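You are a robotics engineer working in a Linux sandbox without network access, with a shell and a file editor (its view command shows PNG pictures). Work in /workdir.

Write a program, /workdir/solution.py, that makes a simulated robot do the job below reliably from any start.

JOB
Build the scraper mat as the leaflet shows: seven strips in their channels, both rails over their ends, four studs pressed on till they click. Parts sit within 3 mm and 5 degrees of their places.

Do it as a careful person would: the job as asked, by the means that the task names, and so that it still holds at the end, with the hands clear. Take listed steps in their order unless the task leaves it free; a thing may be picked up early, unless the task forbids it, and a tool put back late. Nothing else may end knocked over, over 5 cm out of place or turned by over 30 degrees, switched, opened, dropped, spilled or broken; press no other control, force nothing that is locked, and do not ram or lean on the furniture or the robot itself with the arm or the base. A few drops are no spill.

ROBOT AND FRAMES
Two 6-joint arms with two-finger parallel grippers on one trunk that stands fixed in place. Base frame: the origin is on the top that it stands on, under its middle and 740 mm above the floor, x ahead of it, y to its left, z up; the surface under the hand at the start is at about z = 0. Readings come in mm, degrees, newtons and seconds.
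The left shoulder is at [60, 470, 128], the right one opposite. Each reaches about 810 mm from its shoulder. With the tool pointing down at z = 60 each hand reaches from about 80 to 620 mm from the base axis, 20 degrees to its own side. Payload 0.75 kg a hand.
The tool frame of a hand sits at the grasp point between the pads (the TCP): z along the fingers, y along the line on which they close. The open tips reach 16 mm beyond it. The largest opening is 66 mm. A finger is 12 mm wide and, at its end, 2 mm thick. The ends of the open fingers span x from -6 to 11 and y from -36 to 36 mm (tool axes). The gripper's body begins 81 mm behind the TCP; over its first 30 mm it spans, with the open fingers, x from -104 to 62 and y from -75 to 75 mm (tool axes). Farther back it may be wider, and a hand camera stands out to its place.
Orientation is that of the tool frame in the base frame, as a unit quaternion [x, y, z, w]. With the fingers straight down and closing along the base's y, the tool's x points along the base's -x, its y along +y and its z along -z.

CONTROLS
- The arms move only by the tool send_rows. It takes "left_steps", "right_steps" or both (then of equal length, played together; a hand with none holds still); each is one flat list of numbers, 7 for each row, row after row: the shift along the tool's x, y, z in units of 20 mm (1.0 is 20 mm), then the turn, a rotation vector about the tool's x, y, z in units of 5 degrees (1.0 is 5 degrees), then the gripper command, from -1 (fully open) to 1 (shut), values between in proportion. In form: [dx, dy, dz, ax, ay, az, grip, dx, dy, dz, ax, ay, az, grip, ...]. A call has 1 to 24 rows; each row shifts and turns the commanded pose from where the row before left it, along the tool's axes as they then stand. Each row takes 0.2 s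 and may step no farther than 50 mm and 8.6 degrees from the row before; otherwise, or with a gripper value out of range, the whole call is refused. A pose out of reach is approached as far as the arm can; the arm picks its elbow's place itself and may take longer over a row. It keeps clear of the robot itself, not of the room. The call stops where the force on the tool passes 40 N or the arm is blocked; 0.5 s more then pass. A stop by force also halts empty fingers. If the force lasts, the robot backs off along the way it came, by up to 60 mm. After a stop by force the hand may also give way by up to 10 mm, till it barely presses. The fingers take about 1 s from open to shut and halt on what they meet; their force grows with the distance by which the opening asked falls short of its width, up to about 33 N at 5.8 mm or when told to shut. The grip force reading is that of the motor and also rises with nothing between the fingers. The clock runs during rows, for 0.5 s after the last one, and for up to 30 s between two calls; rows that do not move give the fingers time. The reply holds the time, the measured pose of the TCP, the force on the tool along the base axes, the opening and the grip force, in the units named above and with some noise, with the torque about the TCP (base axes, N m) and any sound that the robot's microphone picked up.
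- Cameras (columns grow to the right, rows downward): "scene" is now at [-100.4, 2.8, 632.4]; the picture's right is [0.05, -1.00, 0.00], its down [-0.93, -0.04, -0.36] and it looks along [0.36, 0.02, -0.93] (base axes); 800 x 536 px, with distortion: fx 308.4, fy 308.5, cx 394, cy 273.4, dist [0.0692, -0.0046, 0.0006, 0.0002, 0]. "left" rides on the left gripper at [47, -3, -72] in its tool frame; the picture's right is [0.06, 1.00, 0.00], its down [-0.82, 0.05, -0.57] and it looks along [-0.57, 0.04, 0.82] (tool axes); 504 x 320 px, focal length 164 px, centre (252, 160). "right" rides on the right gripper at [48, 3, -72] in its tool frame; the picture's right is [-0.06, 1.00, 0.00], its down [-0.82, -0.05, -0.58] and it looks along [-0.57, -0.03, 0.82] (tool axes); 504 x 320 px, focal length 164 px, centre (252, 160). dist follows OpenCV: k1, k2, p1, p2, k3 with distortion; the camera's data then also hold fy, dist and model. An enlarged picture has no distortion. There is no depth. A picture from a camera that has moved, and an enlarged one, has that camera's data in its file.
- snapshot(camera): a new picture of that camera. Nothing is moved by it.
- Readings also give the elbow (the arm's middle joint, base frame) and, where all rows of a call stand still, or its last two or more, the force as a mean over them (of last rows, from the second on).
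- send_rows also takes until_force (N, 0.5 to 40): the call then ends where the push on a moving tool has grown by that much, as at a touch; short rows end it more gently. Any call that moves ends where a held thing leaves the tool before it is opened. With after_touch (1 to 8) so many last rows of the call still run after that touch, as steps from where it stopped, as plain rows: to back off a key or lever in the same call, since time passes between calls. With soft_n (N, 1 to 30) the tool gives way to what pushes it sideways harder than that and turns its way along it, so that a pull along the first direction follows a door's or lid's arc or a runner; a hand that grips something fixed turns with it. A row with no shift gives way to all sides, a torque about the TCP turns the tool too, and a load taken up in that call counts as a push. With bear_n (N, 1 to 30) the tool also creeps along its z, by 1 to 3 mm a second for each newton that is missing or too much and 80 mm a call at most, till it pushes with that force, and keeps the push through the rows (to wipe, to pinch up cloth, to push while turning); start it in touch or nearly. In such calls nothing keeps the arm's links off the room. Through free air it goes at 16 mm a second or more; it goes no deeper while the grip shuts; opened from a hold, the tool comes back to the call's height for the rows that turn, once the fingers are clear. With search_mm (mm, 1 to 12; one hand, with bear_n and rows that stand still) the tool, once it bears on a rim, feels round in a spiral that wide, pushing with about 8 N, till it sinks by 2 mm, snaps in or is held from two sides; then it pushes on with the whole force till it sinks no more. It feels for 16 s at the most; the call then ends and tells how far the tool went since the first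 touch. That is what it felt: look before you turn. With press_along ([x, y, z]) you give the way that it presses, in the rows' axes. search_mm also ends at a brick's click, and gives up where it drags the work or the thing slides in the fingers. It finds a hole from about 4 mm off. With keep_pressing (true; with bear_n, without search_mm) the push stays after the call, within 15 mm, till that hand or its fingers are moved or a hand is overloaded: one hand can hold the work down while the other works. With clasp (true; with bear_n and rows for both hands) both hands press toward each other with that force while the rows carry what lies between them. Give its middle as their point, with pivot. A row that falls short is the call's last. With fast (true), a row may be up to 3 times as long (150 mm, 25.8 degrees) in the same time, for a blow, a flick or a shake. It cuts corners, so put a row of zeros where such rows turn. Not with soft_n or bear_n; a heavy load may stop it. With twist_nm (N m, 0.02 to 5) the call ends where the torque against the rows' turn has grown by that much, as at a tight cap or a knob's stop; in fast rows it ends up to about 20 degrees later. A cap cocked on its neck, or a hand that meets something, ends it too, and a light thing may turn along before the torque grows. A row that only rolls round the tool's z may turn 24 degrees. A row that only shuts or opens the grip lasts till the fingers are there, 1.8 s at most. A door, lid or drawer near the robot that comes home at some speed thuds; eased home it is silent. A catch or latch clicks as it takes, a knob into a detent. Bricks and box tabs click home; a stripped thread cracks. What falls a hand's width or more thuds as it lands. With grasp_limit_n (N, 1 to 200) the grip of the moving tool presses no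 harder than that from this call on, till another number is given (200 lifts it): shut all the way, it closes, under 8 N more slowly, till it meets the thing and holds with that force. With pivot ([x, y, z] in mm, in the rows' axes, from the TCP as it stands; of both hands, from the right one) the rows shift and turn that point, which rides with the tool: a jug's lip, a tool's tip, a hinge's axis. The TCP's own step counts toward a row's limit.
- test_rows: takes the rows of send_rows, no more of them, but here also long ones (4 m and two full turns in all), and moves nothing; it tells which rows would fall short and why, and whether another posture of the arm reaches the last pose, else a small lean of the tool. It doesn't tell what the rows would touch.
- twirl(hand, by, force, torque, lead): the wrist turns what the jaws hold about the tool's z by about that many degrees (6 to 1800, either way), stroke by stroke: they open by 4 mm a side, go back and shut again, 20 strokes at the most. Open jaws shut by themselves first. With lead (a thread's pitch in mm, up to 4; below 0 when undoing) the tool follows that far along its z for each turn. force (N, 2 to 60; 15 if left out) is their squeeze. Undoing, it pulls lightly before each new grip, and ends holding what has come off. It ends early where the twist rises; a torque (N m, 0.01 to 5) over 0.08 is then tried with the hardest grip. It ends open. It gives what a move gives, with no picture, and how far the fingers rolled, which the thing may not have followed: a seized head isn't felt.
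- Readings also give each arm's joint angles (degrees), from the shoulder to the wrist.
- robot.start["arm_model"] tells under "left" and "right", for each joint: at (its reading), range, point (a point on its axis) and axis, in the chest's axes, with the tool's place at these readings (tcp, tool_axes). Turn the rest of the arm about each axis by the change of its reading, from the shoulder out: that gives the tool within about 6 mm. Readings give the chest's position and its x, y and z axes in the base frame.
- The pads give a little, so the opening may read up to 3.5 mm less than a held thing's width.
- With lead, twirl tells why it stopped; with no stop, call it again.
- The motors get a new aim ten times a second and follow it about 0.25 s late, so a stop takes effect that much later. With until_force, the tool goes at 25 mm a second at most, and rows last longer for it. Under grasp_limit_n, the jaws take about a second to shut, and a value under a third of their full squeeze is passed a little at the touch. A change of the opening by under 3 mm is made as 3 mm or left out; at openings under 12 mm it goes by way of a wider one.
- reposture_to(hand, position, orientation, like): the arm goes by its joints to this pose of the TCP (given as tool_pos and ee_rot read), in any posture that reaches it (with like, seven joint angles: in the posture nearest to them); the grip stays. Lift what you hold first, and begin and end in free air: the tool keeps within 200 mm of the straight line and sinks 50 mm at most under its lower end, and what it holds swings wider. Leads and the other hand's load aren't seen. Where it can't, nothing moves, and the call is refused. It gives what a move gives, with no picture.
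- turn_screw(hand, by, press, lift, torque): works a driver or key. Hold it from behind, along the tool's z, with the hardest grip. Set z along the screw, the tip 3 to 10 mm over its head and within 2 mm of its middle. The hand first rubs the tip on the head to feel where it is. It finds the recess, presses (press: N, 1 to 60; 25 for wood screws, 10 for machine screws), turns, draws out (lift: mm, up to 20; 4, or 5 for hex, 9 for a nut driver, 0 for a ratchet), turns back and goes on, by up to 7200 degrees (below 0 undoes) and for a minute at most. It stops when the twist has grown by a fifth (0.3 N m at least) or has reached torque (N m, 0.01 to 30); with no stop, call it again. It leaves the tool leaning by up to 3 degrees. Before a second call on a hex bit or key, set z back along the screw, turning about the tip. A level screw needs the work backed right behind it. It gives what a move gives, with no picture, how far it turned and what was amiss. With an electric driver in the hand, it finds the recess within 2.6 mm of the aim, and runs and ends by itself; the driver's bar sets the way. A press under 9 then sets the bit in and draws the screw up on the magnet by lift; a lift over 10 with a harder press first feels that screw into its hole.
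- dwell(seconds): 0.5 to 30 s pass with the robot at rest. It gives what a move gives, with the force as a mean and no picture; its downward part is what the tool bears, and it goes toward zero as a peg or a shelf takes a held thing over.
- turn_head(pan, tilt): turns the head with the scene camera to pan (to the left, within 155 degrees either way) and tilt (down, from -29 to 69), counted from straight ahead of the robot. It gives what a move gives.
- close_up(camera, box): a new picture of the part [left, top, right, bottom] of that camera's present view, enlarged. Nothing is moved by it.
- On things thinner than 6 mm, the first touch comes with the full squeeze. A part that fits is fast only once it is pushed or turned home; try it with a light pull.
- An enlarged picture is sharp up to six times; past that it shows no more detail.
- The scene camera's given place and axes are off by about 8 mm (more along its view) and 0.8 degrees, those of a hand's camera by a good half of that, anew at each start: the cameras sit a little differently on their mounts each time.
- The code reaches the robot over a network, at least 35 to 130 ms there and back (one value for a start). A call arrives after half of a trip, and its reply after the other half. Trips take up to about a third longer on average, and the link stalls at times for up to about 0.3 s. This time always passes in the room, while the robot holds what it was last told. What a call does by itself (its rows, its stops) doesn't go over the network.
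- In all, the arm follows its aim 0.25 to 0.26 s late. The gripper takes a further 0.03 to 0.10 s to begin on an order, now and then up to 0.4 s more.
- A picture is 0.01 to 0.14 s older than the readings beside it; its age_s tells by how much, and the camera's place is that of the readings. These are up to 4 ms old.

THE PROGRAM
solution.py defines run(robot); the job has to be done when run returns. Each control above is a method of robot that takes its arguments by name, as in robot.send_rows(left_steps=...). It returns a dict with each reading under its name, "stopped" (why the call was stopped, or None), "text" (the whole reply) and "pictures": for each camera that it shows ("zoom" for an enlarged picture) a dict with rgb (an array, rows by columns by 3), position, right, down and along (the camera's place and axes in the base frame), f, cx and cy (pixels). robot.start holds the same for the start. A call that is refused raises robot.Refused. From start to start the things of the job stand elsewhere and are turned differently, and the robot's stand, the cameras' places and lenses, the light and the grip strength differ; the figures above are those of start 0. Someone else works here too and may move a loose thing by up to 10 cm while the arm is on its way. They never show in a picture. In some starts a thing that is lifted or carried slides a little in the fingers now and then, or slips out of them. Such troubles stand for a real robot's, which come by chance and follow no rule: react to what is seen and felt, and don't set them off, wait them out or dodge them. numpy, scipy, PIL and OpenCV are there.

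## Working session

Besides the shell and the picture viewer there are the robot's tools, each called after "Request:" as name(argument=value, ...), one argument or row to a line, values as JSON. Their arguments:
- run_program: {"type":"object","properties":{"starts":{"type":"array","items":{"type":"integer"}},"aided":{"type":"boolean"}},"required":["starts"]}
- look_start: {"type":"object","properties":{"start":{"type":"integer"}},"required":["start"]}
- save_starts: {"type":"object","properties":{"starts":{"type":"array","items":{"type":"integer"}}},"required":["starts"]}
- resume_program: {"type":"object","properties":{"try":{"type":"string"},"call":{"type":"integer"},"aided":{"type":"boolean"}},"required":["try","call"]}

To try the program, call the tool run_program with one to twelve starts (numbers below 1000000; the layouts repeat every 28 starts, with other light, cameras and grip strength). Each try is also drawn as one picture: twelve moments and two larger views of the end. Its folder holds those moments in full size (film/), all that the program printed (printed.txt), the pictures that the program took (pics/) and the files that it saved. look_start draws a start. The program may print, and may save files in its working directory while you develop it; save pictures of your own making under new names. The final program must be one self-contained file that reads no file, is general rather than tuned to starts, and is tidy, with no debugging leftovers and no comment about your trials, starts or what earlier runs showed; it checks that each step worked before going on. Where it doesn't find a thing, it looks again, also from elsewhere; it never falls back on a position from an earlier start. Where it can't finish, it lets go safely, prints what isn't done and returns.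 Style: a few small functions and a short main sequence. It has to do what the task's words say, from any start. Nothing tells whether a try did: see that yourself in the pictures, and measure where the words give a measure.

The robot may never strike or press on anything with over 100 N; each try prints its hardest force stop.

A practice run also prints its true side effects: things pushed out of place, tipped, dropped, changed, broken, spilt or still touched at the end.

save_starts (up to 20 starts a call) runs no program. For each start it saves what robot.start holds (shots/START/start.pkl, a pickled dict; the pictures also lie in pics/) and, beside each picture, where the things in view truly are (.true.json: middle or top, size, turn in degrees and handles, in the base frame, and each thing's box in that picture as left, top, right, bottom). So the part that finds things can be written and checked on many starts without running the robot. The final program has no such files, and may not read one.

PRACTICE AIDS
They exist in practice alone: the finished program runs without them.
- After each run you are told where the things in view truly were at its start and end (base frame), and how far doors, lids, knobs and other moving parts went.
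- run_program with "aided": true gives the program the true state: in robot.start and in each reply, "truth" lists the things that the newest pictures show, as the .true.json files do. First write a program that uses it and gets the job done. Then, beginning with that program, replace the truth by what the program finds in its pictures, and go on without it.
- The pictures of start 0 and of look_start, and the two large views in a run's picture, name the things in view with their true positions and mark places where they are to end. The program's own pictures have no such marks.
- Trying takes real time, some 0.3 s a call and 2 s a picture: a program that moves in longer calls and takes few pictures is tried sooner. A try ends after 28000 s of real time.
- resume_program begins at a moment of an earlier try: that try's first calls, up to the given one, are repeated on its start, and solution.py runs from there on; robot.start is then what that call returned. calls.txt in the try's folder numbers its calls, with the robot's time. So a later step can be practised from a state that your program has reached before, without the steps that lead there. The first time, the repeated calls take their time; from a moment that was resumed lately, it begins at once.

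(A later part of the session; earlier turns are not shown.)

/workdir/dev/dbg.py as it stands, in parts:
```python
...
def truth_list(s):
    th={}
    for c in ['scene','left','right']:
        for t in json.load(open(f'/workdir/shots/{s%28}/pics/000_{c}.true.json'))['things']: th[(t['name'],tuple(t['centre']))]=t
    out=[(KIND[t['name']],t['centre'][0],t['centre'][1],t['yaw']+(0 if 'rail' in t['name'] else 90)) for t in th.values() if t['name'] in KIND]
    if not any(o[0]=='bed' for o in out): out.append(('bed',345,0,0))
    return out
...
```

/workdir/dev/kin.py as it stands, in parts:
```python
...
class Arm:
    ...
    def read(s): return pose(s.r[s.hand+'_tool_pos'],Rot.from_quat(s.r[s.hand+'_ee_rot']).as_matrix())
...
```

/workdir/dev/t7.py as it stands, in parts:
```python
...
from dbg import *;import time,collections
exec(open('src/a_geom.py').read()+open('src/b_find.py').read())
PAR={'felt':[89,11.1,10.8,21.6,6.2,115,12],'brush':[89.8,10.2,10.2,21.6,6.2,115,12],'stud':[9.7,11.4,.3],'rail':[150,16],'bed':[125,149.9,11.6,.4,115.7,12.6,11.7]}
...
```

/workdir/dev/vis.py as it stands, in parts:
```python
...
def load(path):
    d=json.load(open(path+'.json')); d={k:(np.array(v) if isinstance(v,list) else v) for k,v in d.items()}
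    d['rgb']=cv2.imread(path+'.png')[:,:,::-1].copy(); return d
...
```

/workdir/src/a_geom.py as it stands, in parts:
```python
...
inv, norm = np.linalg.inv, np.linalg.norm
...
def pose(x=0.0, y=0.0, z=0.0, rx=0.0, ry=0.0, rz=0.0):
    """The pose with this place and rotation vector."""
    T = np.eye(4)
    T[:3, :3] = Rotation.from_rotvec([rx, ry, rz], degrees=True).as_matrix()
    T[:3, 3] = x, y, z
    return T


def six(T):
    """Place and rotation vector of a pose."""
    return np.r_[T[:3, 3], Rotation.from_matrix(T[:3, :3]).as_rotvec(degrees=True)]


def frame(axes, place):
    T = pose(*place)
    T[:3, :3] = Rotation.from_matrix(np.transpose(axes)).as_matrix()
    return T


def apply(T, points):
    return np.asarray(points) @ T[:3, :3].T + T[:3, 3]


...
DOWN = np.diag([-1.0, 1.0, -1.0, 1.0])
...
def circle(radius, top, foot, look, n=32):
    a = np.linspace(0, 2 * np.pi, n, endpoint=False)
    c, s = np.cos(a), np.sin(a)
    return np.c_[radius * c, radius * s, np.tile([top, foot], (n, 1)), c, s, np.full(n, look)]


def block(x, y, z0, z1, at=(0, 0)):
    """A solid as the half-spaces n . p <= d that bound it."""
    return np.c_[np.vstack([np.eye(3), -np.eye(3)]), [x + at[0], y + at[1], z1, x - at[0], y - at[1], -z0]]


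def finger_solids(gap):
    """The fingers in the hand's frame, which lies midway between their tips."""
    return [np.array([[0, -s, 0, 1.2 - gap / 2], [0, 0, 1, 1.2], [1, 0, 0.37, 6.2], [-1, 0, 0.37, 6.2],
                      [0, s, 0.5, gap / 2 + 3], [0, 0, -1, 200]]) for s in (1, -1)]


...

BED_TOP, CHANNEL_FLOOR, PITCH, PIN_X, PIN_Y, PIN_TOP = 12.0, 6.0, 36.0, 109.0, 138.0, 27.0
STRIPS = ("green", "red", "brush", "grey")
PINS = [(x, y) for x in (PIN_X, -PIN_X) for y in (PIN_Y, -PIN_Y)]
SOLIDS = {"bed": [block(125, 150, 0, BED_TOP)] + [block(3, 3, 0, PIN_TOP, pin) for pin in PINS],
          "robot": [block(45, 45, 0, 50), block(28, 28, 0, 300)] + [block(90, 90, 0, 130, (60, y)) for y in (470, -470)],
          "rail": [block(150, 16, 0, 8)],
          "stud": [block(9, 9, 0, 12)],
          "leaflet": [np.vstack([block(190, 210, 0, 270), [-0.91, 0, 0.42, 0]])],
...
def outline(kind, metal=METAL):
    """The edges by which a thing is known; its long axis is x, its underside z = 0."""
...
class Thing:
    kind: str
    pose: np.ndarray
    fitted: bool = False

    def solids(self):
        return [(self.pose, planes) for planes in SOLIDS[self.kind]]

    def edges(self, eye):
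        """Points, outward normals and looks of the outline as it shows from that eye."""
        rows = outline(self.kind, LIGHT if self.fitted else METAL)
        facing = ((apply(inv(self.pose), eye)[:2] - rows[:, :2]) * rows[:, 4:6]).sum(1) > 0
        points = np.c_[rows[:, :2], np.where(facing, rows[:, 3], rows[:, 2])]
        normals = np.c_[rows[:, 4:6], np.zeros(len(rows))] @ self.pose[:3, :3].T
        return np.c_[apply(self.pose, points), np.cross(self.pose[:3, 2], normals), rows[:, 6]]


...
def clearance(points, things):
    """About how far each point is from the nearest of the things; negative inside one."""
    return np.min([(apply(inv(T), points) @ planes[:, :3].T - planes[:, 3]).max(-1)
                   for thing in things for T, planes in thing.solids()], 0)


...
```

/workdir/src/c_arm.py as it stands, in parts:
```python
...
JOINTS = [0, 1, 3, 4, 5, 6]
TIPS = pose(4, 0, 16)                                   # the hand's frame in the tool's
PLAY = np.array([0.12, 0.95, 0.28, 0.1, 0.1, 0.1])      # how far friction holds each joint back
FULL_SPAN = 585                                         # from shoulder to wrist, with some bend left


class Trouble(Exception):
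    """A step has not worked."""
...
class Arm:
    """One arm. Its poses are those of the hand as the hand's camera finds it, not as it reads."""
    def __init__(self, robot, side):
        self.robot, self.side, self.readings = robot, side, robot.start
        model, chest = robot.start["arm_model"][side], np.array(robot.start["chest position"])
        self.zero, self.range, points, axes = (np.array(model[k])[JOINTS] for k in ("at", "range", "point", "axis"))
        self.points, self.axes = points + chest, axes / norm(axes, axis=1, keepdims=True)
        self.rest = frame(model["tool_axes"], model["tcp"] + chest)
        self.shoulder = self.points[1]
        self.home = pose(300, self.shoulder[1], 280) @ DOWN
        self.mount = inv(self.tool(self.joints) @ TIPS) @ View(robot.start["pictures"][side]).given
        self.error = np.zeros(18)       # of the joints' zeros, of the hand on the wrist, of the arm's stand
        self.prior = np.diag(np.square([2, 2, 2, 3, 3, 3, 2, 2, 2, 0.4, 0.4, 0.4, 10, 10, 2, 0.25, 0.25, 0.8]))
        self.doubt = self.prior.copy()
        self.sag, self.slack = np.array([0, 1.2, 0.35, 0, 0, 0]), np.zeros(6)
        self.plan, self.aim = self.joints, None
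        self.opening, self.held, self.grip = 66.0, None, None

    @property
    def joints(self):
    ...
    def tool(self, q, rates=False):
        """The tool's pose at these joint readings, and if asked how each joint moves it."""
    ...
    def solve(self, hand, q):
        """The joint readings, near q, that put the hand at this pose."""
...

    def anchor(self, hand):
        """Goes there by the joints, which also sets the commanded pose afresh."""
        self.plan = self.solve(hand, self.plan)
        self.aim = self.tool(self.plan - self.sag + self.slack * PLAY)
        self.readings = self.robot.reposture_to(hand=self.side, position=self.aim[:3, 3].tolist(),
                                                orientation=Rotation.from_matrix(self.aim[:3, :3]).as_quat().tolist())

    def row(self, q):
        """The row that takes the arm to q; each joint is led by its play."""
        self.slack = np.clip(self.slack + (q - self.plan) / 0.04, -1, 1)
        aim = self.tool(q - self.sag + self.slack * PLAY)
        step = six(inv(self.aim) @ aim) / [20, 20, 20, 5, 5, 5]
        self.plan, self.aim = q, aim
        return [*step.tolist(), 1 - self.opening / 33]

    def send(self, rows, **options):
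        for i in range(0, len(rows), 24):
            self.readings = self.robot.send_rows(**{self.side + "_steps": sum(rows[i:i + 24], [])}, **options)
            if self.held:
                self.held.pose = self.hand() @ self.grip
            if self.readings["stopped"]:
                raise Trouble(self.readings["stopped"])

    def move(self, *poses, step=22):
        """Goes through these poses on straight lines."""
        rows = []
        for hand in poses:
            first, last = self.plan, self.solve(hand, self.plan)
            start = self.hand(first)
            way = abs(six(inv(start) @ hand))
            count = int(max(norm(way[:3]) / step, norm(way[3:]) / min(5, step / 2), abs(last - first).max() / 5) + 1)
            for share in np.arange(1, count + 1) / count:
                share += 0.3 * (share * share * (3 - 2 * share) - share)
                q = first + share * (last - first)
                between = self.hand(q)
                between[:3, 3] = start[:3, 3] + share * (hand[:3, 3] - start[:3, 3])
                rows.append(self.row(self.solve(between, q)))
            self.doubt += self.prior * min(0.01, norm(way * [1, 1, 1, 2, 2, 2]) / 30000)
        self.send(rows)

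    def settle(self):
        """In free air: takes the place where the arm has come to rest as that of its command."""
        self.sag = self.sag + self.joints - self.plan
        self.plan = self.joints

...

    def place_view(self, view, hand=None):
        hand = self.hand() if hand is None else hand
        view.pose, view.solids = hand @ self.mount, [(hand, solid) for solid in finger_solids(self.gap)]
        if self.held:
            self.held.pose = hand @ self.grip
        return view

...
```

View /tmp/lay.png

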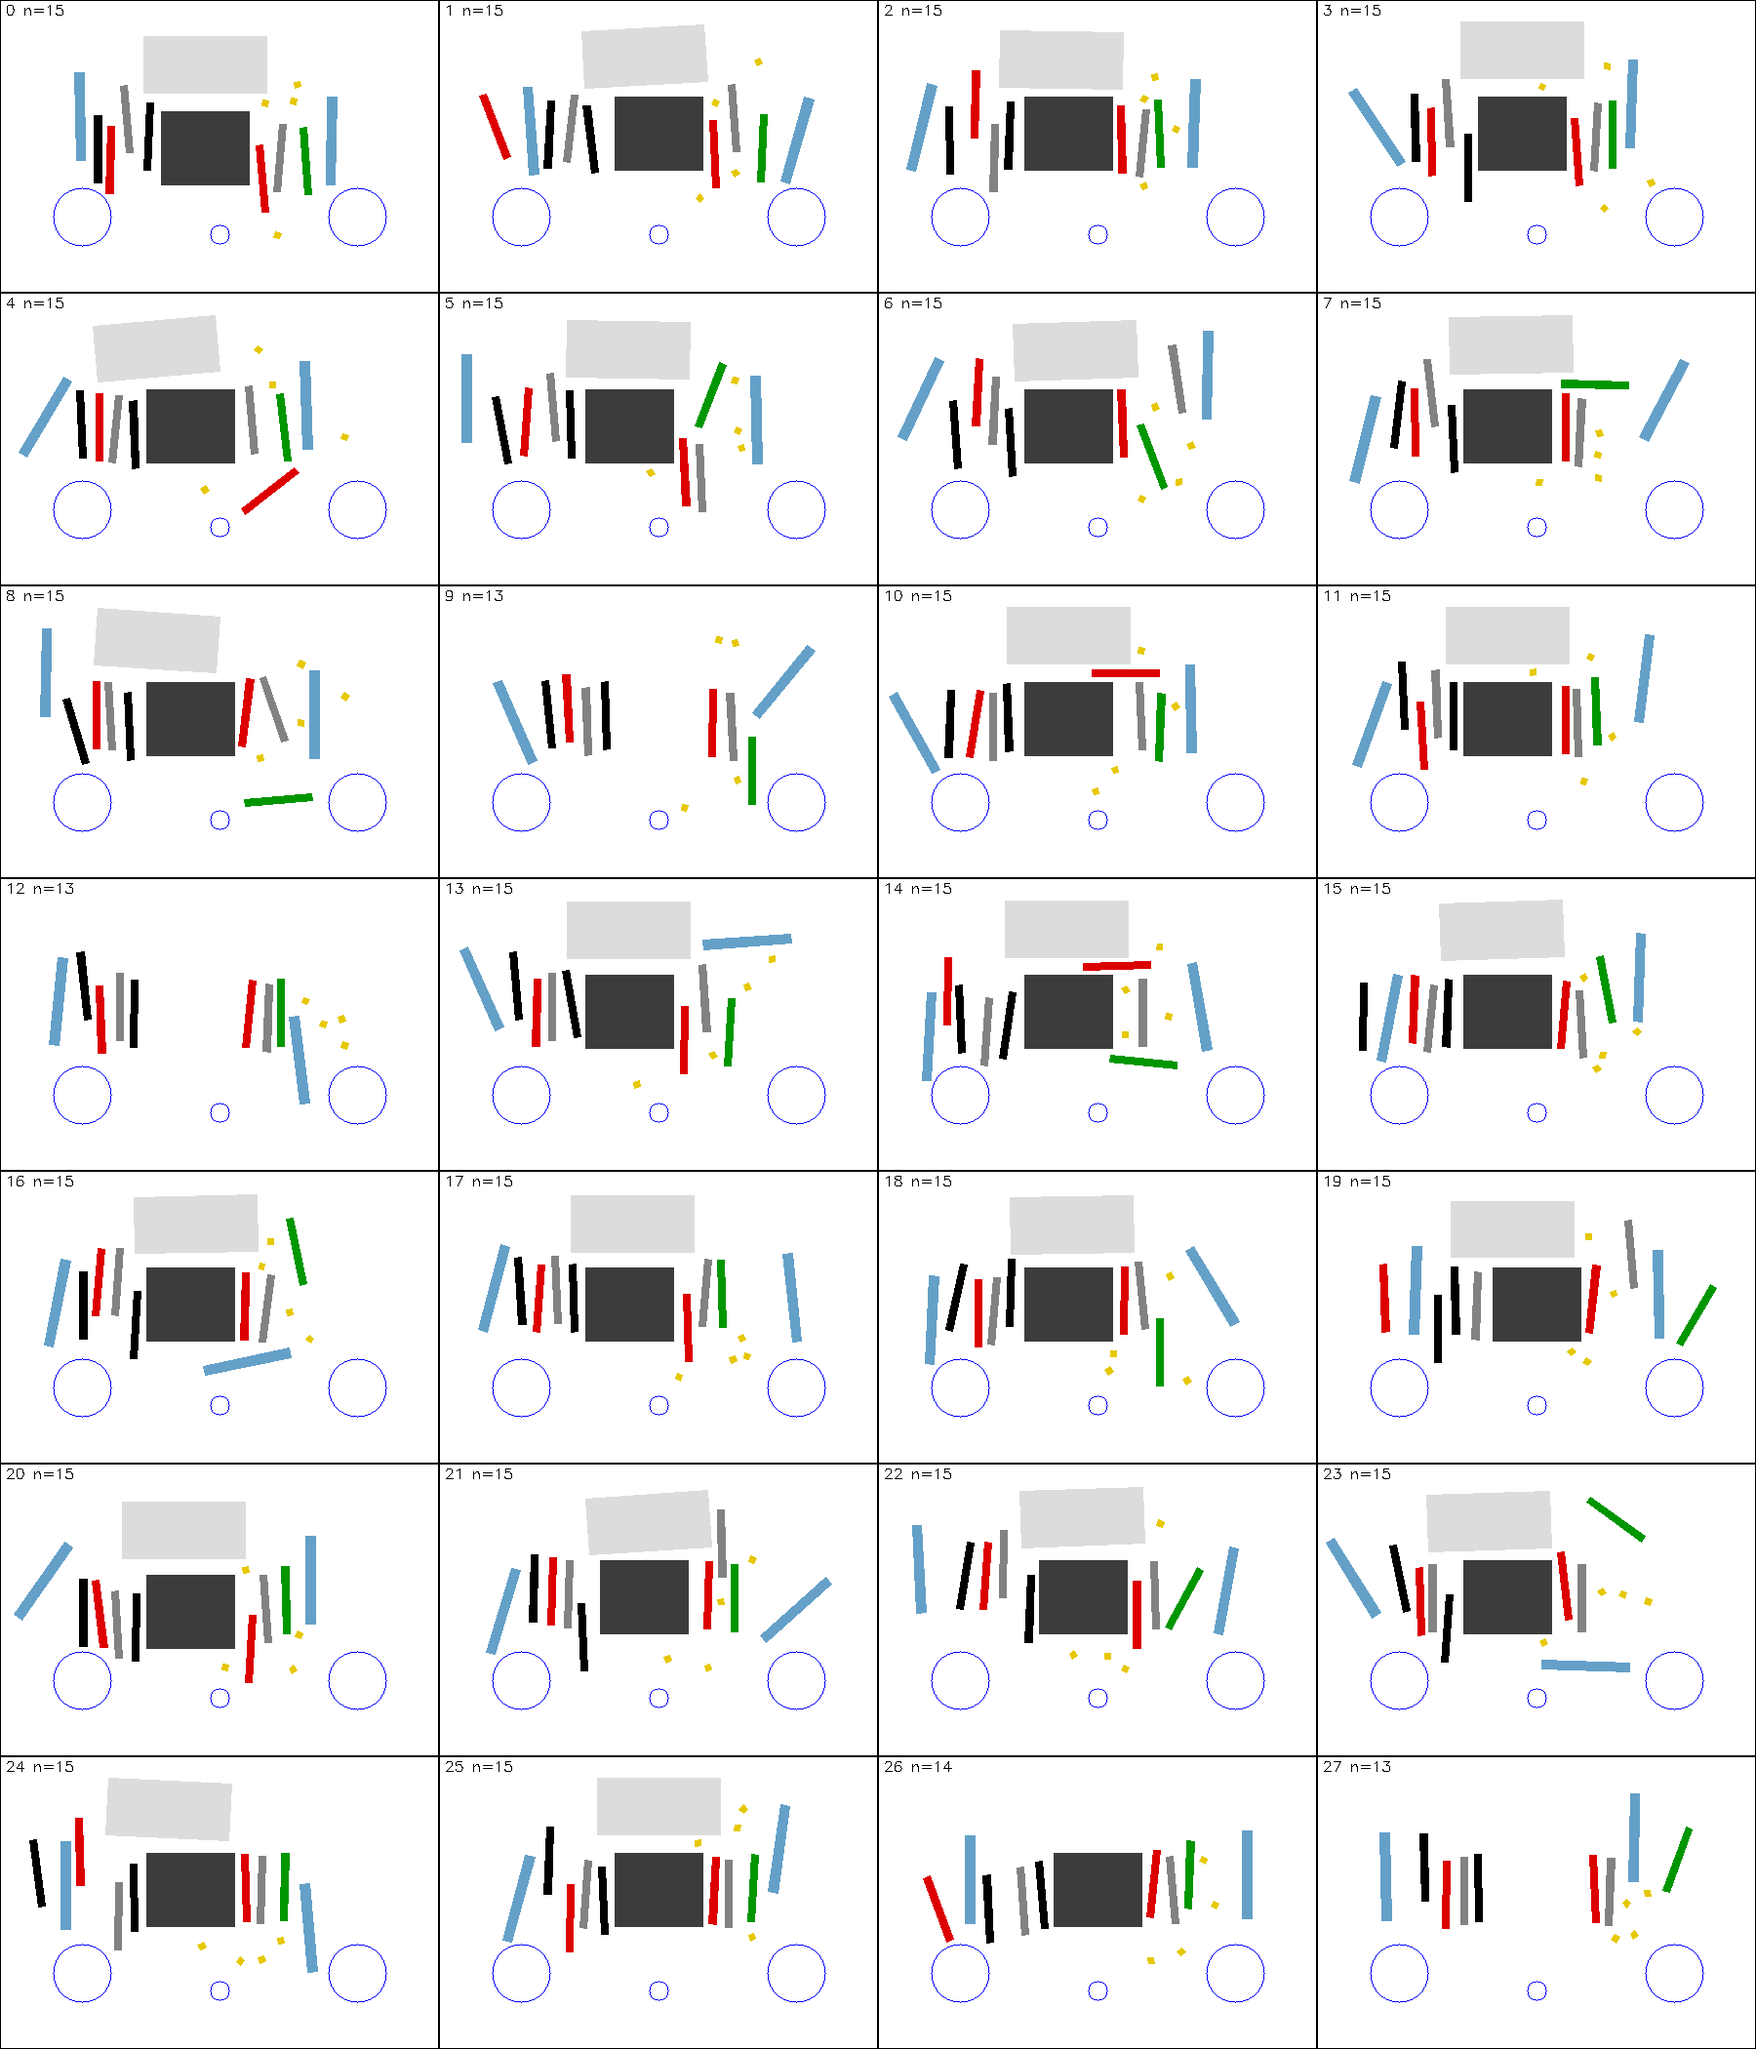

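View /workdir/start0/pics/000_scene.png

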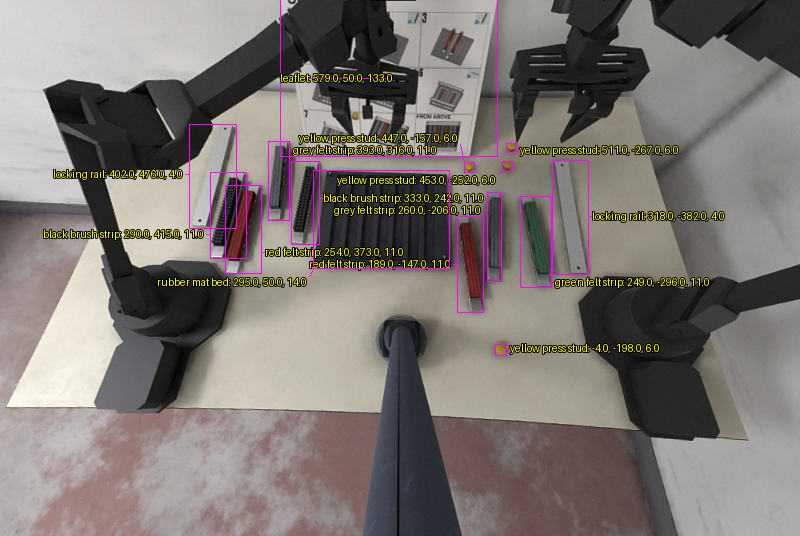

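```bash
cd /workdir && python - <<'E'
import pickle,numpy as np
s=pickle.load(open('shots/0/start.pkl','rb'))
print(s.keys());m=s['arm_model']['right']
for k in m: print(k,m[k])
print(s['text'][:1500])
E
sed -n 1,200p runs/011_start17/log.txt | cut -c1-210 | sed -n 60,110p
```

```text
dict_keys(['stopped', 'text', 'clock', 'left_tool_pos', 'left_ee_rot', 'left_force', 'left_torque', 'left_finger_gap', 'left_gripper_force', 'left_joint angles', 'left_elbow', 'right_tool_pos', 'right_ee_rot', 'right_force', 'right_torque', 'right_finger_gap', 'right_gripper_force', 'right_joint angles', 'right_elbow', 'chest position', 'chest axes', 'head pan, tilt', 'pictures', 'arm_model'])
at [49.22, -0.19, 0.0, 81.95, -0.02, 98.86, 49.09]
range [[-175.0, 175.0], [-104.0, 70.0], [0.0, 0.0], [2.0, 178.0], [-175.0, 175.0], [-105.0, 126.0], [-175.0, 175.0]]
point [[60.0, -470.0, -48.0], [60.0, -470.0, 0.0], [60.0, -470.0, 0.0], [98.3, -425.6, 300.2], [227.6, -275.8, 328.9], [292.2, -200.8, 343.2], [291.5, -201.7, 238.4]]
axis [[0.0, 0.0, 1.0], [-0.7572, 0.6532, 0.0], [0.0, 0.0, 0.0], [-0.7572, 0.6532, 0.0], [0.6465, 0.7494, 0.1432], [-0.7571, 0.6532, -0.0003], [-0.007, -0.0085, -0.9999]]
slides [False, False, False, False, False, False, False]
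tcp [290.9, -202.5, 143.4]
tool_axes [[-1.0, -0.0013, 0.0062], [-0.0013, 1.0, -0.0085], [-0.0062, -0.0085, -0.9999]]
clock: 0.0
left_tool_pos: [347.6, 68.1, 208.5]
left_ee_rot: [0.001, 1.0, 0.005, -0.003]
left_force: [-0.4, -0.4, 0.2]
left_torque: [0.01, 0.0, 0.02]
left_finger_gap: 66.0
left_gripper_force: 0.1
left_joint angles: [54.4, 29.9, 0.0, 50.5, 0.0, 100.4, 54.3]
left_elbow: [176.9, 306.2, 358.0]
right_tool_pos: [290.9, -202.5, 271.6]
right_ee_rot: [-0.001, 1.0, -0.004, -0.004]
right_force: [-0.2, 0.4, 0.5]
right_torque: [-0.02, 0.04, 0.02]
right_finger_gap: 66.0
right_gripper_force: 0.1
right_joint angles: [49.2, -0.2, 0.0, 82.0, 0.0, 98.9, 49.1]
right_elbow: [98.0, -425.9, 428.2]
chest position: [-0.0, -0.2, 127.9]
chest axes: [[1.0, 0.0004, 0.0], [-0.0004, 1.0, 0.0], [0.0, 0.0, 1.0]]
head pan, tilt: [2.7, 68.8]
[45]   l 1 at [321.7  83.2  33.7] off [-0.3  0.3 -0.8] [0.1 0.2 0. ] dq [-0.02  0.11 -0.02  0.06  0.1   0.02] F [ 2.9 -2.8 -5.1] gap 22.1 33.0 t 33.6
[46]   l 3 at [322.   81.   27.5] off [-0.1 -2.   3. ] [-0.5 -0.2 -0.1] dq [ 0.08 -0.27 -0.13  0.23 -0.04 -0.17] F [ 2.4 -1.8  5.9] gap 22.1 33.3 t 34.8
[46] STRIP (4, 5, 4, 2, 12) [ -3.1  -6.2  11.5 -12.5   1.8   0.1]
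[47]   l 2 at [325.8  81.3  24.9] off [-3.2 -1.7  1.4] [-0.2  0.  -0.3] dq [ 0.37 -0.33  0.28  0.2  -0.11 -0.04] F [-13.8  12.2   1. ] gap 22.1 33.2 t 35.8
[47] STRIP (-3, 5, 5, 2, 12) [  0.7  -5.8   8.9 -12.2   2.   -0.1]
[48]   l 2 at [325.4  79.8  21.8] off [-3.2 -3.2  2.4] [-0.5  0.4 -0.1] dq [ 0.29 -0.2  -0.09  0.69  0.18 -0.15] F [  9.6 -11.7  -0.3] gap 22.1 32.8 t 36.8
[48] STRIP (-3, 5, 5, 0, 12) [  0.5  -7.4   5.9 -12.5   0.4  -0.1]
[49]   l 2 at [325.8  86.4  19.4] off [-1.8 -4.1  0.9] [-0.6 -0.  -0.3] dq [ 0.35  0.03 -0.16  0.48 -0.29 -0.25] F [ 10.5 -15.9  -3.1] gap 22.1 32.8 t 37.9
[49] STRIP (-2, -2.5, 6, 0, 12) [  1.   -0.8   3.5 -12.6  -0.   -0.3]
[50]   l 7 at [325.3  85.3  16.3] off [-1.2 -1.8  1.1] [-0.7 -0.1 -0.3] dq [ 0.12 -0.37  0.41  0.34 -0.66 -0.35] F [-9.3 13.1 -0.5] gap 22.1 33.3 t 39.9
[50] STRIP (-1, -1.5, 7, 0, 0) [ 0.6  0.2  0.1 -0.7 -0.1 -0.3]
[51]   look l match 0.86 129 shift [0.4 0.  0.7] [-0.07 -0.06  0.05]
[52]   refit red match 0.46 moved [-0.04  0.17  0.51 -0.16 -0.33  0.04] at [326.   85.4   7.3  -0.9  -0.5  -0. ]
[52] SEATED? [ 1.   0.4  1.3 -0.9 -0.5 -0.2]
[53]   l 1 at [325.6  85.4  17.5] off [-0.1  0.1  0.5] [0.1 0.1 0.1] dq [ 0.   0.  -0.1  0.   0.2  0.1] F [ 0.1  0.6 -1.1] gap 32.0 0.0 t 41.1
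[54]   l 6 at [325.   84.5  73.8] off [-0.6 -0.9 -3.7] [-0.1 -0.  -0.2] dq [ 0.1   0.21  0.4   0.07 -0.71 -0.09] F [ 0.3  0.5 -8.5] gap 32.0 0.0 t 43.0
[55]   look l match 0.84 296 shift [ 0.1  0.  -0.5] [0.08 0.01 0.02]
[56]   refit red match 0.75 moved [ 0.28  0.37  1.12 -1.88  0.23  0.09] at [325.3  85.4   7.1  -1.9   0.2   0.3]
[56] RESULT [ 0.3  0.4  1.1 -1.9  0.2  0.1]
[57]   l 9 at [347.6 273.1 117.7] off [ 1.7 -1.9  5.7] [-0.3 -0.7 -0.3] dq [ 0.17 -0.41 -0.65 -0.07  0.3  -0.07] F [11.9 -8.  -0.9] gap 35.0 0.1 t 45.8
[58]   look l match 0.96 472 shift [ 0.2  0.7 -0. ] [-0.02  0.17  0.1 ]
[59]   l 4 at [345.2 276.4  37.8] off [-0.7  1.3  0.8] [-0.  -0.1  0.2] dq [-0.1  -0.36  0.33 -0.07 -0.08  0.15] F [ 1.4 -1.6  7. ] gap 35.0 0.0 t 47.5
[60]   look l match 0.97 230 shift [-0.3 -0.3  0.2] [-0.14  0.09  0.  ]
[60]   refit brush match 1.00 moved [ 0.66 -0.22 -0.    0.   -0.    0.08] at [346.6 274.9   0.    0.   -0.    2.7]
[61]   l 1 at [344.8 275.6  30.4] off [-1.8  0.7 -1.6] [ 0.5  0.6 -0.2] dq [ 0.09  0.36 -0.11 -0.07  0.54 -0.04] F [-9.4  7.1  0.9] gap 35.0 0.1 t 48.5
[62]   l 1 at [347.9 273.3  32.1] off [ 1.4 -1.6  0.1] [-0.2 -0.3  0.1] dq [ 0.09  0.06 -0.11  0.03 -0.36  0.16] F [11.7 -8.1 -1.2] gap 35.0 0.1 t 49.4
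[63]   l 1 at [348.3 274.5  32.9] off [ 1.7 -0.4  0.9] [-0.3 -0.4  0.1] dq [-0.11 -0.14 -0.01  0.03 -0.36 -0.04] F [12.  -7.8 -4.6] gap 35.0 0.0 t 50.2
[64]   l 1 at [345.5 275.4  32. ] off [-1.   0.6  0. ] [ 0.   0.1 -0. ] dq [-0.01 -0.14  0.19  0.03  0.04 -0.04] F [1.  1.  3.2] gap 35.0 0.2 t 51.0
[65]   l 5 at [345.9 275.6  12.6] off [-0.7  0.7  0.6] [ 0.3  0.4 -0.1] dq [-0.    0.07 -0.24 -0.07  0.65 -0.04] F [ 3.3 -1.4  6.7] gap 35.0 0.0 t 52.6
[66]   look l match 0.89 160 shift [-0.3 -0.4  0.4] [-0.05  0.01  0.  ]
[67]   l 1 at [345.3 274.6  12.5] off [-0.3 -0.6 -0.4] [ 0.1 -0.2 -0. ] dq [ 0.2  0.   0.1 -0.2 -0.2  0.3] F [ 2.8 -0.5  9.4] gap 21.4 33.1 t 54.0
[68]   look l match 0.96 72 shift [0.1 0.1 0.1] [ 0.04 -0.01 -0.02]
[68]   refit brush match 0.89 moved [ 0.   -0.24 -0.    0.    0.    0.11] at [346.6 274.6  -0.    0.    0.    2.8]
[68] grip [-1.2 -0.1  0.6  0.4 -0.2 -0.2]
[69]   l 6 at [344.3 274.7  69.6] off [-1.1  0.  -3. ] [-0.1  0.2 -0.1] dq [-0.01  0.16  0.43  0.17 -0.5  -0.14] F [ 0.1  0.1 -9.1] gap 21.4 33.1 t 56.0
[70]   refit brush match 0.83 moved [ 0.    0.05 -0.06 -0.05  0.99 -0.12] at [345.4 274.7  56.9  -0.1   1.2   2.6]
[70] grip [-1.4 -0.1  0.6  0.4  0.8 -0.1]
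[71]   l 8 at [321.5 118.6  73.9] off [ 1.3  1.9 -0.7] [-0.2 -0.2  0. ] dq [-0.26 -0.27  0.55 -0.06 -0.56 -0.2 ] F [-8.3 12.9 -3.4] gap 21.4 32.5 t 58.4
[72]   look l match 0.95 215 shift [ 0.4 -0.5 -0.7] [-0.01 -0.07 -0.12]
[73]   l 4 at [319.7 117.2  38.3] off [-1.2 -2.4 -0.6] [ 0.5  0.4 -0.1] dq [ 0.37  0.56 -0.82 -0.22  0.83  0.51] F [ 10.5 -11.7  -2.4] gap 21.4 32.9 t 60.0
[74]   l 1 at [321.  119.5  38.4] off [ 0.2 -0.  -0.5] [-0.1  0.2 -0.2] dq [-0.13  0.16 -0.12  0.28  0.13 -0.49] F [ 10.5 -11.8  -3. ] gap 21.4 32.6 t 60.9
[75]   look l match 0.89 204 shift [ 0.4 -0.2  0. ] [-0.01 -0.06  0.05]
[76]   refit brush match 0.61 moved [-0.36  0.27  0.62 -0.11 -1.08 -0.1 ] at [322.1 117.   26.6 -12.2   1.    0.3]
[76] grip [-0.8  0.2  0.   0.5 -0.3 -0. ]
[77]   l 1 at [321.6 119.8  38.2] off [0.2 0.7 1.9] [-0.5 -0.5  0.4] dq [-0.03 -0.67  0.68 -0.   -0.77  0.19] F [-8.7  8.9 -1.6] gap 21.4 32.4 t 62.0
[78]   l 1 at [321.4 119.2  36.4] off [0.  0.1 0. ] [0.2 0.2 0.1] dq [-0.03  0.13 -0.22 -0.    0.33  0.09] F [-10.4  10.3  -2. ] gap 21.4 33.8 t 62.9
[79]   l 3 at [322.8 118.1  27.8] off [ 1.4 -1.   1.4] [-0.1 -0.1 -0. ] dq [-0.03  0.07 -0.43 -0.06  0.27  0.03] F [1.  0.  4.9] gap 21.4 32.9 t 64.1
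[79] STRIP (4, 5, 4, 2, 12) [ -1.7  -5.1   9.9 -12.1   1.9   0.2]
[80]   l 2 at [326.7 118.1  26. ] off [-1.7 -1.   0.6] [ 0.2  0.2 -0.1] dq [ 0.27 -0.01 -0.15 -0.09  0.35  0.28] F [-13.4  11.   -0.1] gap 21.4 32.5 t 65.2
[80] STRIP (-3, 5, 5, 2, 12) [  2.2  -5.1   8.1 -11.8   2.2   0.1]
[81]   l 2 at [326.9 117.5  22.9] off [-0.9 -1.6  1.6] [-0.   0.5  0.1] dq [ 0.07  0.11 -0.51  0.32  0.72  0.13] F [ 7.4 -7.7 -0.2] gap 21.4 33.6 t 66.3
```

```bash
cd /workdir && git init -q 2>/dev/null; cp -r src src_v1 && python - <<'E'
import re
a=open('src/a_geom.py').read()
a=a.replace('BED_TOP, CHANNEL_FLOOR, PITCH, PIN_X, PIN_Y, PIN_TOP = 12.0, 6.0, 36.0, 109.0, 138.0, 27.0','CHANNEL_FLOOR, BED_TOP, RAIL_TOP, PIN_TOP = 5.0, 12.0, 20.0, 27.0\nPITCH, PIN_X, PIN_Y = 36.0, 109.0, 138.0')
a=a.replace('PINS = [(x, y) for x in (PIN_X, -PIN_X) for y in (PIN_Y, -PIN_Y)]','PINS = [(x, y) for y in (PIN_Y, -PIN_Y) for x in (PIN_X, -PIN_X)]')
a=a.replace('''"robot": [block(45, 45, 0, 50), block(28, 28, 0, 300)] + [block(90, 90, 0, 130, (60, y)) for y in (470, -470)],''',
'''"robot": [drum(50, 50), drum(30, 400)] + [drum(r, z, (60, y)) for y in (470, -470) for r, z in ((110, 40), (85, 160))],''')
a=a.replace('''def finger_solids(gap):''','''def drum(radius, top, at=(0, 0)):
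    sides = circle(0, 0, 0, 0, 12)[:, 4:6]
    return np.vstack([np.c_[sides, np.zeros(12), radius + sides @ at], [0, 0, 1, top], [0, 0, -1, 0]])


def finger_solids(gap):''')
a=a.replace('"stud": [block(9, 9, 0, 12)]','"stud": [drum(9.3, 11.5)]')
a=a.replace("    fitted: bool = False\n","    on_bed: bool = False\n").replace("self.fitted","self.on_bed")
open('src/a_geom.py','w').write(a)

c=open('src/c_arm.py').read()
c=c.replace('''FULL_SPAN = 585                                         # from shoulder to wrist, with some bend left
''','''FULL_SPAN = 590                                         # from shoulder to wrist, with some bend left
BODY = np.array([(x, y, z) for x, y in ((-108, 35), (-108, -35), (58, 35), (58, -35), (-35, 75), (-35, -75),
                                        (35, 75), (35, -75)) for z in (-97, -127)]
                + [(x, y, z) for x, y, z in ((20, 30, -40), (-20, 30, -40), (20, -30, -40), (-20, -30, -40), (55, 0, -80))])
''')
old=c[c.index('    def move(self'):c.index('    def settle')]
new='''    def path(self, poses, step):
        """The joint readings along straight lines through these poses."""
        path = [self.plan]
        for hand in poses:
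            first, last = path[-1], self.solve(hand, path[-1])
            start = self.hand(first)
            way = six(inv(start) @ hand)
            count = int(max(norm(way[:3]) / step, norm(way[3:]) / min(5, step / 2), abs(last - first).max() / 5) + 1)
            for share in np.arange(1, count + 1) / count:
                share += 0.3 * (share * share * (3 - 2 * share) - share)
                q = first + share * (last - first)
                between = self.hand(q)
                between[:3, 3] = start[:3, 3] + share * (hand[:3, 3] - start[:3, 3])
                path.append(self.solve(between, q))
        return path[1:]

    def move(self, *poses, step=22):
        way = six(inv(self.hand(self.plan)) @ poses[-1])
        self.doubt += self.prior * min(0.01, norm(way * [1, 1, 1, 2, 2, 2]) / 30000)
        self.send([self.row(q) for q in self.path(poses, step)])

    def travel(self, goal, things):
        """Goes to a pose above the work by the route that keeps best clear of the tall things."""
        points = BODY if self.held is None else np.vstack([BODY, apply(self.grip, outline(self.held.kind)[::4, :3])])
        tall = [thing for thing in things if thing.kind in ("robot", "leaflet")]
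        start, routes = self.hand(self.plan), [[goal]]
        for x, y in ((280, 0.5), (340, 0.7)):
            hubs = [frame(T[:3, :3].T, (x, y * self.shoulder[1], min(start[2, 3], goal[2, 3]))) for T in (start, goal)]
            routes += [[hubs[0], goal], [hubs[1], goal], [*hubs, goal]]

        def risk(route):
            rooms = [clearance(apply(self.hand(q), points), tall).min() for q in self.path(route, 22)]
            return len(rooms) + np.square(np.maximum(0, 35 - np.array(rooms))).sum() / 10

        self.move(*min(routes, key=risk))
        self.settle()

'''
c=c.replace(old,new)
c=c.replace('''    def anchor(self, hand):''','''    def strain(self, hand, things):
        """How awkward it is to come down to this pose; infinite where it can't be done."""
        span = self.span(RAISED @ hand)
        room = clearance(apply(hand, BODY), things).min() if span < FULL_SPAN else 0
        if room < 8:
            return np.inf
        q = self.solve(hand, self.seed)
        if min(*(q - self.range[:, 0]), *(self.range[:, 1] - q), q[4] - 15) < 8:
            return np.inf
        return (max(0, span - 540) / 25) ** 2 + (q[5] / 100) ** 2 + (max(0, 30 - room) / 10) ** 2

    def anchor(self, hand):''')
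c=c.replace('''        self.opening, self.held, self.grip = 66.0, None, None
''','''        self.opening, self.held, self.grip = 66.0, None, None
        self.seed = self.solve(self.home, self.plan)
''')
c=c.replace('''TIPS = pose(4, 0, 16)                                   # the hand's frame in the tool's
''','''TIPS = pose(4, 0, 16)                                   # the hand's frame in the tool's
RAISED = pose(z=50)                                     # how high above its place a part is carried
''')
c=c.replace('''    def settle(self):''','''    def withdraw(self):
        """Rises from wherever a stop has left the arm."""
        self.plan, self.slack = self.joints, np.zeros(6)
        self.aim = self.tool(self.plan - self.sag)
        self.move(RAISED @ self.hand(), step=10)
        self.anchor(self.hand())
        self.settle()

    def settle(self):''')
c=c.replace('''    def place_view(self, view, hand=None):''','''    def solids(self):
        return [(self.hand(), solid) for solid in finger_solids(self.gap) + [block(83, 75, -200, -85, (-25, 0))]]

    def place_view(self, view, hand=None):''')
open('src/c_arm.py','w').write(c)
E
cat > src/d_plan.py <<'E'


# ---------------------------------------------------------------- planning

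PARTS = {"green": 1, "red": 2, "brush": 2, "grey": 2, "rail": 2, "stud": 4}
# The width between the fingers, how high their tips take the part, and its height.
SIZES = {"rail": (32, 3.5, 8), "stud": (20, 5, 12), **{kind: (22, 12, 22) for kind in STRIPS}}


@dataclass
class Carry:
    """An arm takes a thing from where it lies to a goal."""
    cost: float
    arm: Arm = None
    thing: Thing = None
    lean: float = 0
    source: np.ndarray = None
    goal: np.ndarray = None


def grasp(kind, lean):
    """The hand's pose in the part's frame."""
    return pose(z=SIZES[kind][1], ry=lean) @ DOWN


def best_way_round(arm, kind, lean, place, things):
    """A part is the same when turned; gives the least cost of holding it at this place, and its pose for that."""
    side = SIZES[kind][0] / 2 + 5
    fingers = [(x * (5 + 0.37 * h), y * (side + 1.4 + 0.43 * h), -h) for x in (1, -1) for y in (1, -1) for h in (0, 10, 20)]
    options = []
    for turn in range(0, 360, 20 if kind == "stud" else 180):
        hand = place @ pose(rz=turn) @ grasp(kind, lean)
        cost = arm.strain(hand, things)
        if cost < np.inf:
            cost += (max(0, 3 - clearance(apply(hand, fingers), things).min()) / 4) ** 2
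        options.append((cost + (lean / 22) ** 2, place @ pose(rz=turn)))
    return min(options, key=lambda option: option[0])


def best_carry(arm, thing, goal, things):
    others = [other for other in things if other is not thing]
    carries = [Carry(np.inf)]
    for lean in (0, 12, -12, 24, -24, 34, -34):
        if 2 * (lean / 22) ** 2 < min(carry.cost for carry in carries):
            (a, source), (b, end) = (best_way_round(arm, thing.kind, lean, place, others) for place in (thing.pose, goal))
            carries.append(Carry(a + b, arm, thing, lean, source, end))
    return min(carries, key=lambda carry: carry.cost)


def free_spots(thing, things):
    """The roomiest places on the table between the two arms."""
    others = [other for other in things if other is not thing]
    points = outline(thing.kind)[::2, :3] * [1, 1, 0] + [0, 0, 3]
    spots = [pose(x, y, rz=turn) for x in range(110, 400, 20) for y in range(-160, 161, 20)
             for turn in ([0] if thing.kind == "stud" else range(0, 180, 30))]
    rooms = [clearance(apply(spot, points), others).min() for spot in spots]
    ranked = sorted(zip(rooms, spots), key=lambda r: norm(r[1][:2, 3] - (130, 0)) / 10 - min(r[0], 35))
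    chosen = []
    for room, spot in ranked:
        if room > 10 and all(norm(spot[:2, 3] - other[:2, 3]) > 50 for other in chosen):
            chosen.append(spot)
    return chosen[:3]


def next_carry(arms, parts, goal, things):
    """The best carry of one of these parts to the goal, or else to where the other arm can take it over."""
    options = [(carry.cost, carry) for part in parts for arm in arms for carry in [best_carry(arm, part, goal, things)]]
    if min(cost for cost, _ in options) > RELAY:
        for part in parts:
            others = [other for other in things if other is not part]
            for spot in free_spots(part, things):
                for giver, taker in (arms, arms[::-1]):
                    first = best_carry(giver, part, spot, things)
                    if first.cost < np.inf:
                        second = best_carry(taker, Thing(part.kind, spot), goal, others)
                        options.append((max(first.cost, second.cost) + RELAY, first))
    cost, carry = min(options, key=lambda option: option[0])
    if cost == np.inf:
        raise Trouble("no arm reaches it")
    return carry


RELAY = 5.0
E
cat > dev/t8.py <<'E'
import sys,time;sys.path.insert(0,'dev')
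from dbg import *
exec(''.join(open(f'src/{n}.py').read() for n in('a_geom','b_find','c_arm','d_plan')))
STEPS = ([(STRIPS[abs(k)], pose(0, PITCH * k, CHANNEL_FLOOR)) for k in (0, 1, -1, 2, -2, 3, -3)]
         + [("rail", pose(x, 0, BED_TOP, rz=90)) for x in (PIN_X, -PIN_X)]
         + [("stud", pose(x, y, RAIL_TOP)) for x, y in PINS])
class R: pass
for s in map(int,sys.argv[1:]):
    r=R();r.start=pickle.load(open(f'shots/{s}/start.pkl','rb'));arms=[Arm(r,x) for x in('left','right')]
    things=[Thing(k,pose(x,y,rz=0 if k=='bed' else a)) for k,x,y,a in truth_list(s)]
    bed=[t for t in things if t.kind=='bed'][0]
    lf=[t for t in json.load(open(f'shots/{s}/pics/000_scene.true.json'))['things'] if t['name']=='leaflet']
    things+=[Thing('robot',pose()),Thing('leaflet',pose(*lf[0]['centre'][:2],rz=lf[0]['yaw']+90)@pose(-96.5) if lf else bed.pose@pose(160))]
    t0=time.time();out=[]
    for kind,place in STEPS:
        goal=bed.pose@place
        for i in range(3):
            try: c=next_carry(arms,[t for t in things if t.kind==kind and not t.on_bed],goal,things)
            except Trouble: out.append(kind+':NONE');break
            c.thing.pose=c.goal;done=c.goal[2,3]>1
            out.append(f"{kind[:3] if i==0 else '+'}{c.arm.side[0].upper()}{c.lean or ''}:{c.cost:.0f}"+('' if done else '@%d,%d'%tuple(c.goal[:2,3])))
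            if done: c.thing.on_bed=True;break
    print(s,'%.0fs'%(time.time()-t0),' '.join(out),flush=True)
E
(python dev/t8.py $(seq 0 13) > /tmp/p1.txt & python dev/t8.py $(seq 14 27) > /tmp/p2.txt; wait); cat /tmp/p1.txt /tmp/p2.txt
```

```text
0 32s greR-12:3 redL:0 redR:2 bruL:0 bruL:2 greL:0 greR:1 raiL:3 raiR:2 stuR:1@110,60 +L:0 stuR:0@110,-60 +L:1 stuR:0 stuR12:2
1 11s greR-12:1 redL:0 redR:1 bruL:0 bruL:0@130,20 +R:1 greL:0 greR:0 raiL24:8 raiR:2 stuL-24:2 stuR-24:3 stuR:0 stuR:0
2 20s greR:0@130,0 +L:0 redL:0 redR:0@130,0 +L:0 bruL:0 bruL:1 greL:0 greR:2 raiL:4 raiR-12:5 stuL-24:3 stuR:0@130,0 +L:0 stuR-12:2 stuR-12:1
3 38s greR:0@150,40 +L:0 redL:0 redR12:3 bruL:0 bruL-12:3 greL:0 greR:1 raiL-12:4 raiR-12:3 stuR:0@130,0 +L:0 stuR12:2@130,0 +L:0 stuR-24:3 stuR-24:6
4 19s greR:0@170,0 +L:0 redL:0 redR:0@170,-100 +L-12:2 bruL:0 bruL:1 greL:0 greR:2 raiL:3 raiR-12:4 stuL:0 stuR:0@130,0 +L:0 stuR-12:1 stuR-24:4
5 20s greR:2@110,80 +L:0 redL:0 redL12:5 bruL:0 bruL:1 greL:0 greR:2 raiL:3 raiR-12:5 stuL:0 stuR:0@130,0 +L:0 stuR-12:2 stuR:0
6 20s greR:0@130,0 +L:0 redL:0 redR:0@130,0 +L:0 bruL:0 bruL:1 greL:0 greR-12:1 raiL:3 raiR-12:4 stuL-24:3 stuR:0@130,0 +L:0 stuR-12:1 stuR:0
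7 22s greR12:2@110,20 +L-12:2 redL:0 redR12:1@110,20 +L-12:2 bruL:0 bruL:1 greL:0 greR:2 raiL:3 raiR-12:5 stuL:0 stuR:0@130,0 +L:0 stuR-12:1 stuR:0
8 19s greR:0@130,0 +L:0 redL:0 redR:0@130,0 +L:0 bruL:0 bruL:1 greL:0 greR-12:1 raiL-12:3 raiR-12:5 stuL-24:3 stuR:0@130,0 +L:0 stuR-12:2 stuR:0
9 36s greR12:2 redL:0 redR:1 bruL:0 bruL:0@130,0 +R:0 greL:0 greR:0 raiR-24:8 raiL:2 stuR:0@130,0 +L:1 stuL:5 stuR24:4 stud:NONE
10 13s greR:0@130,-40 +L:0 redL:0 redR-12:7@130,-40 +L:0 bruL:0 bruL:1 greL:0 greR:2 raiL:3 raiR-12:4 stuL-12:1 stuL12:1 stuR-12:1 stuR24:5
11 26s greR:0@130,0 +L:0 redL:0 redR:0@130,0 +L:0 bruL:0 bruL:1 greL:0 greR:2 raiL:3 raiR-12:4 stuL-24:3 stuR:0@130,0 +L:0 stuR-24:3 stuL-24:6
12 24s greR-12:2 redL:0 redR:1 bruL:0 bruL:0@130,0 +R:0 greL:0 greR:1 raiR-24:8 raiL:2 stuR:0@130,0 +L:1 stuR-24:4 stuR:0 stuR:0
13 23s greR-12:1@170,80 +L:0 redL:0 redR:1@170,0 +L:0 bruL:0 bruL:1 greL:0 greR:1 raiL:3 raiR-12:6 stuL-12:1 stuR:0@130,0 +L:0 stuR-12:1 stuR:0
14 20s greL-24:4 redL:0 red:NONE bruL:0 bruL:0 greL:0 greR:2 raiL:3 raiR-12:4 stuL-12:2 stuR:0@130,0 +L:0 stuR-12:1 stuR-12:1
15 36s greR:0@130,0 +L:0 redL:0 redR:0@130,0 +L:0 bruL:0 bruL:1 greL:0 greR:2 raiL:3 raiR-12:4 stuR:0@130,0 +L:0 stuR:0@130,0 +L:0 stuR-12:1 stuR:0
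16 32s greR:0@190,40 +L:0 redL:0 redR:0@190,40 +L:0 bruL:0 bruL:1 greL:0 greR:2 raiL:3 raiL-12:3 stuR:0@130,0 +L:0 stuR:0@130,0 +L:0 stuR-12:2 stuR24:4
17 19s greR:1@110,60 +L:0 redL:0 redR:0@170,0 +L:0 bruL:0 bruL:1 greL:0 greR:2 raiL:3 raiR-12:4 stuL:1 stuR:0@130,0 +L:0 stuR-12:1 stuR:0
18 10s greR-12:2@110,100 +L:0 redL:0 redR-12:2@110,100 +L:0 bruL:0 bruL:1 greL:0 greR:1 raiL:3 raiR-12:4 stuL:0 stuL:1 stuR-12:1 stuR:0
19 11s greR-12:1 redL:0 redR:1 bruL:0 bruL:0@150,40 +R:0 greL:0 greR:0 raiL24:9 raiR:2 stuL-24:3 stuR-24:4 stuR:0 stuR24:4
20 21s greR-12:2@130,120 +L:0 redL:0 redR-12:6 bruL:0 bruL:1 greL:0 greR:1 raiL:2 raiR-12:3 stuL12:1 stuR:0@110,-60 +L:1 stuR-12:1 stuR-12:2
21 13s greR24:5 redL:0 redR-12:2 bruL:0 bruL-12:3 greL:0 greR24:10 raiL-12:6 raiR-12:3 stuL:2 stuL-24:4 stuR-12:1 stuR:0
22 8s greR24:5 redL:0 redR12:3 bruL:0 bruL-12:3 greL:1 greR:0 raiL-12:4 raiR-12:3 stuL:0 stuL:0 stuR-12:1 stuR24:4
23 19s greR-24:3@170,140 +L:0 redL:0 redR-12:3@110,120 +L:0 bruL:0 bruL:1 greL:0 greR:2 raiL:3 raiR-12:4 stuL-12:1 stuR:0@130,0 +L:0 stuR-12:1 stuR:0
24 10s greR:0@130,-40 +L:0 redL:0 redR:0@130,-40 +L:0 bruL:0 bruL:1 greL:0 greR:2 raiL:3 raiR-12:5 stuL:0 stuL:1 stuR-12:1 stuR:0
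25 22s greR-12:1 redL:0 redR:1 bruL:0 bruL:0@130,0 +R:0 greL:0 greR:0 raiR-24:7 raiL:2 stuR:0@130,0 +L:0 stuR-24:4 stuR-24:4 stuR12:4
26 22s greR-12:1 redL:0 redR:1 bruL:0 bruL:0@130,0 +R:0 greL:0 greR:0 raiL24:9 raiR:2 stuL-24:5 stuR-24:4 stuR:0 stuR:0
27 24s greR-12:1 redL:0 redR:0 bruL:0 bruL:0@130,0 +R:0 greL:0 greR:0 raiR-24:7 raiL:2 stuR:0@130,0 +L:1 stuR-24:4 stuR:0 stuR:0
```

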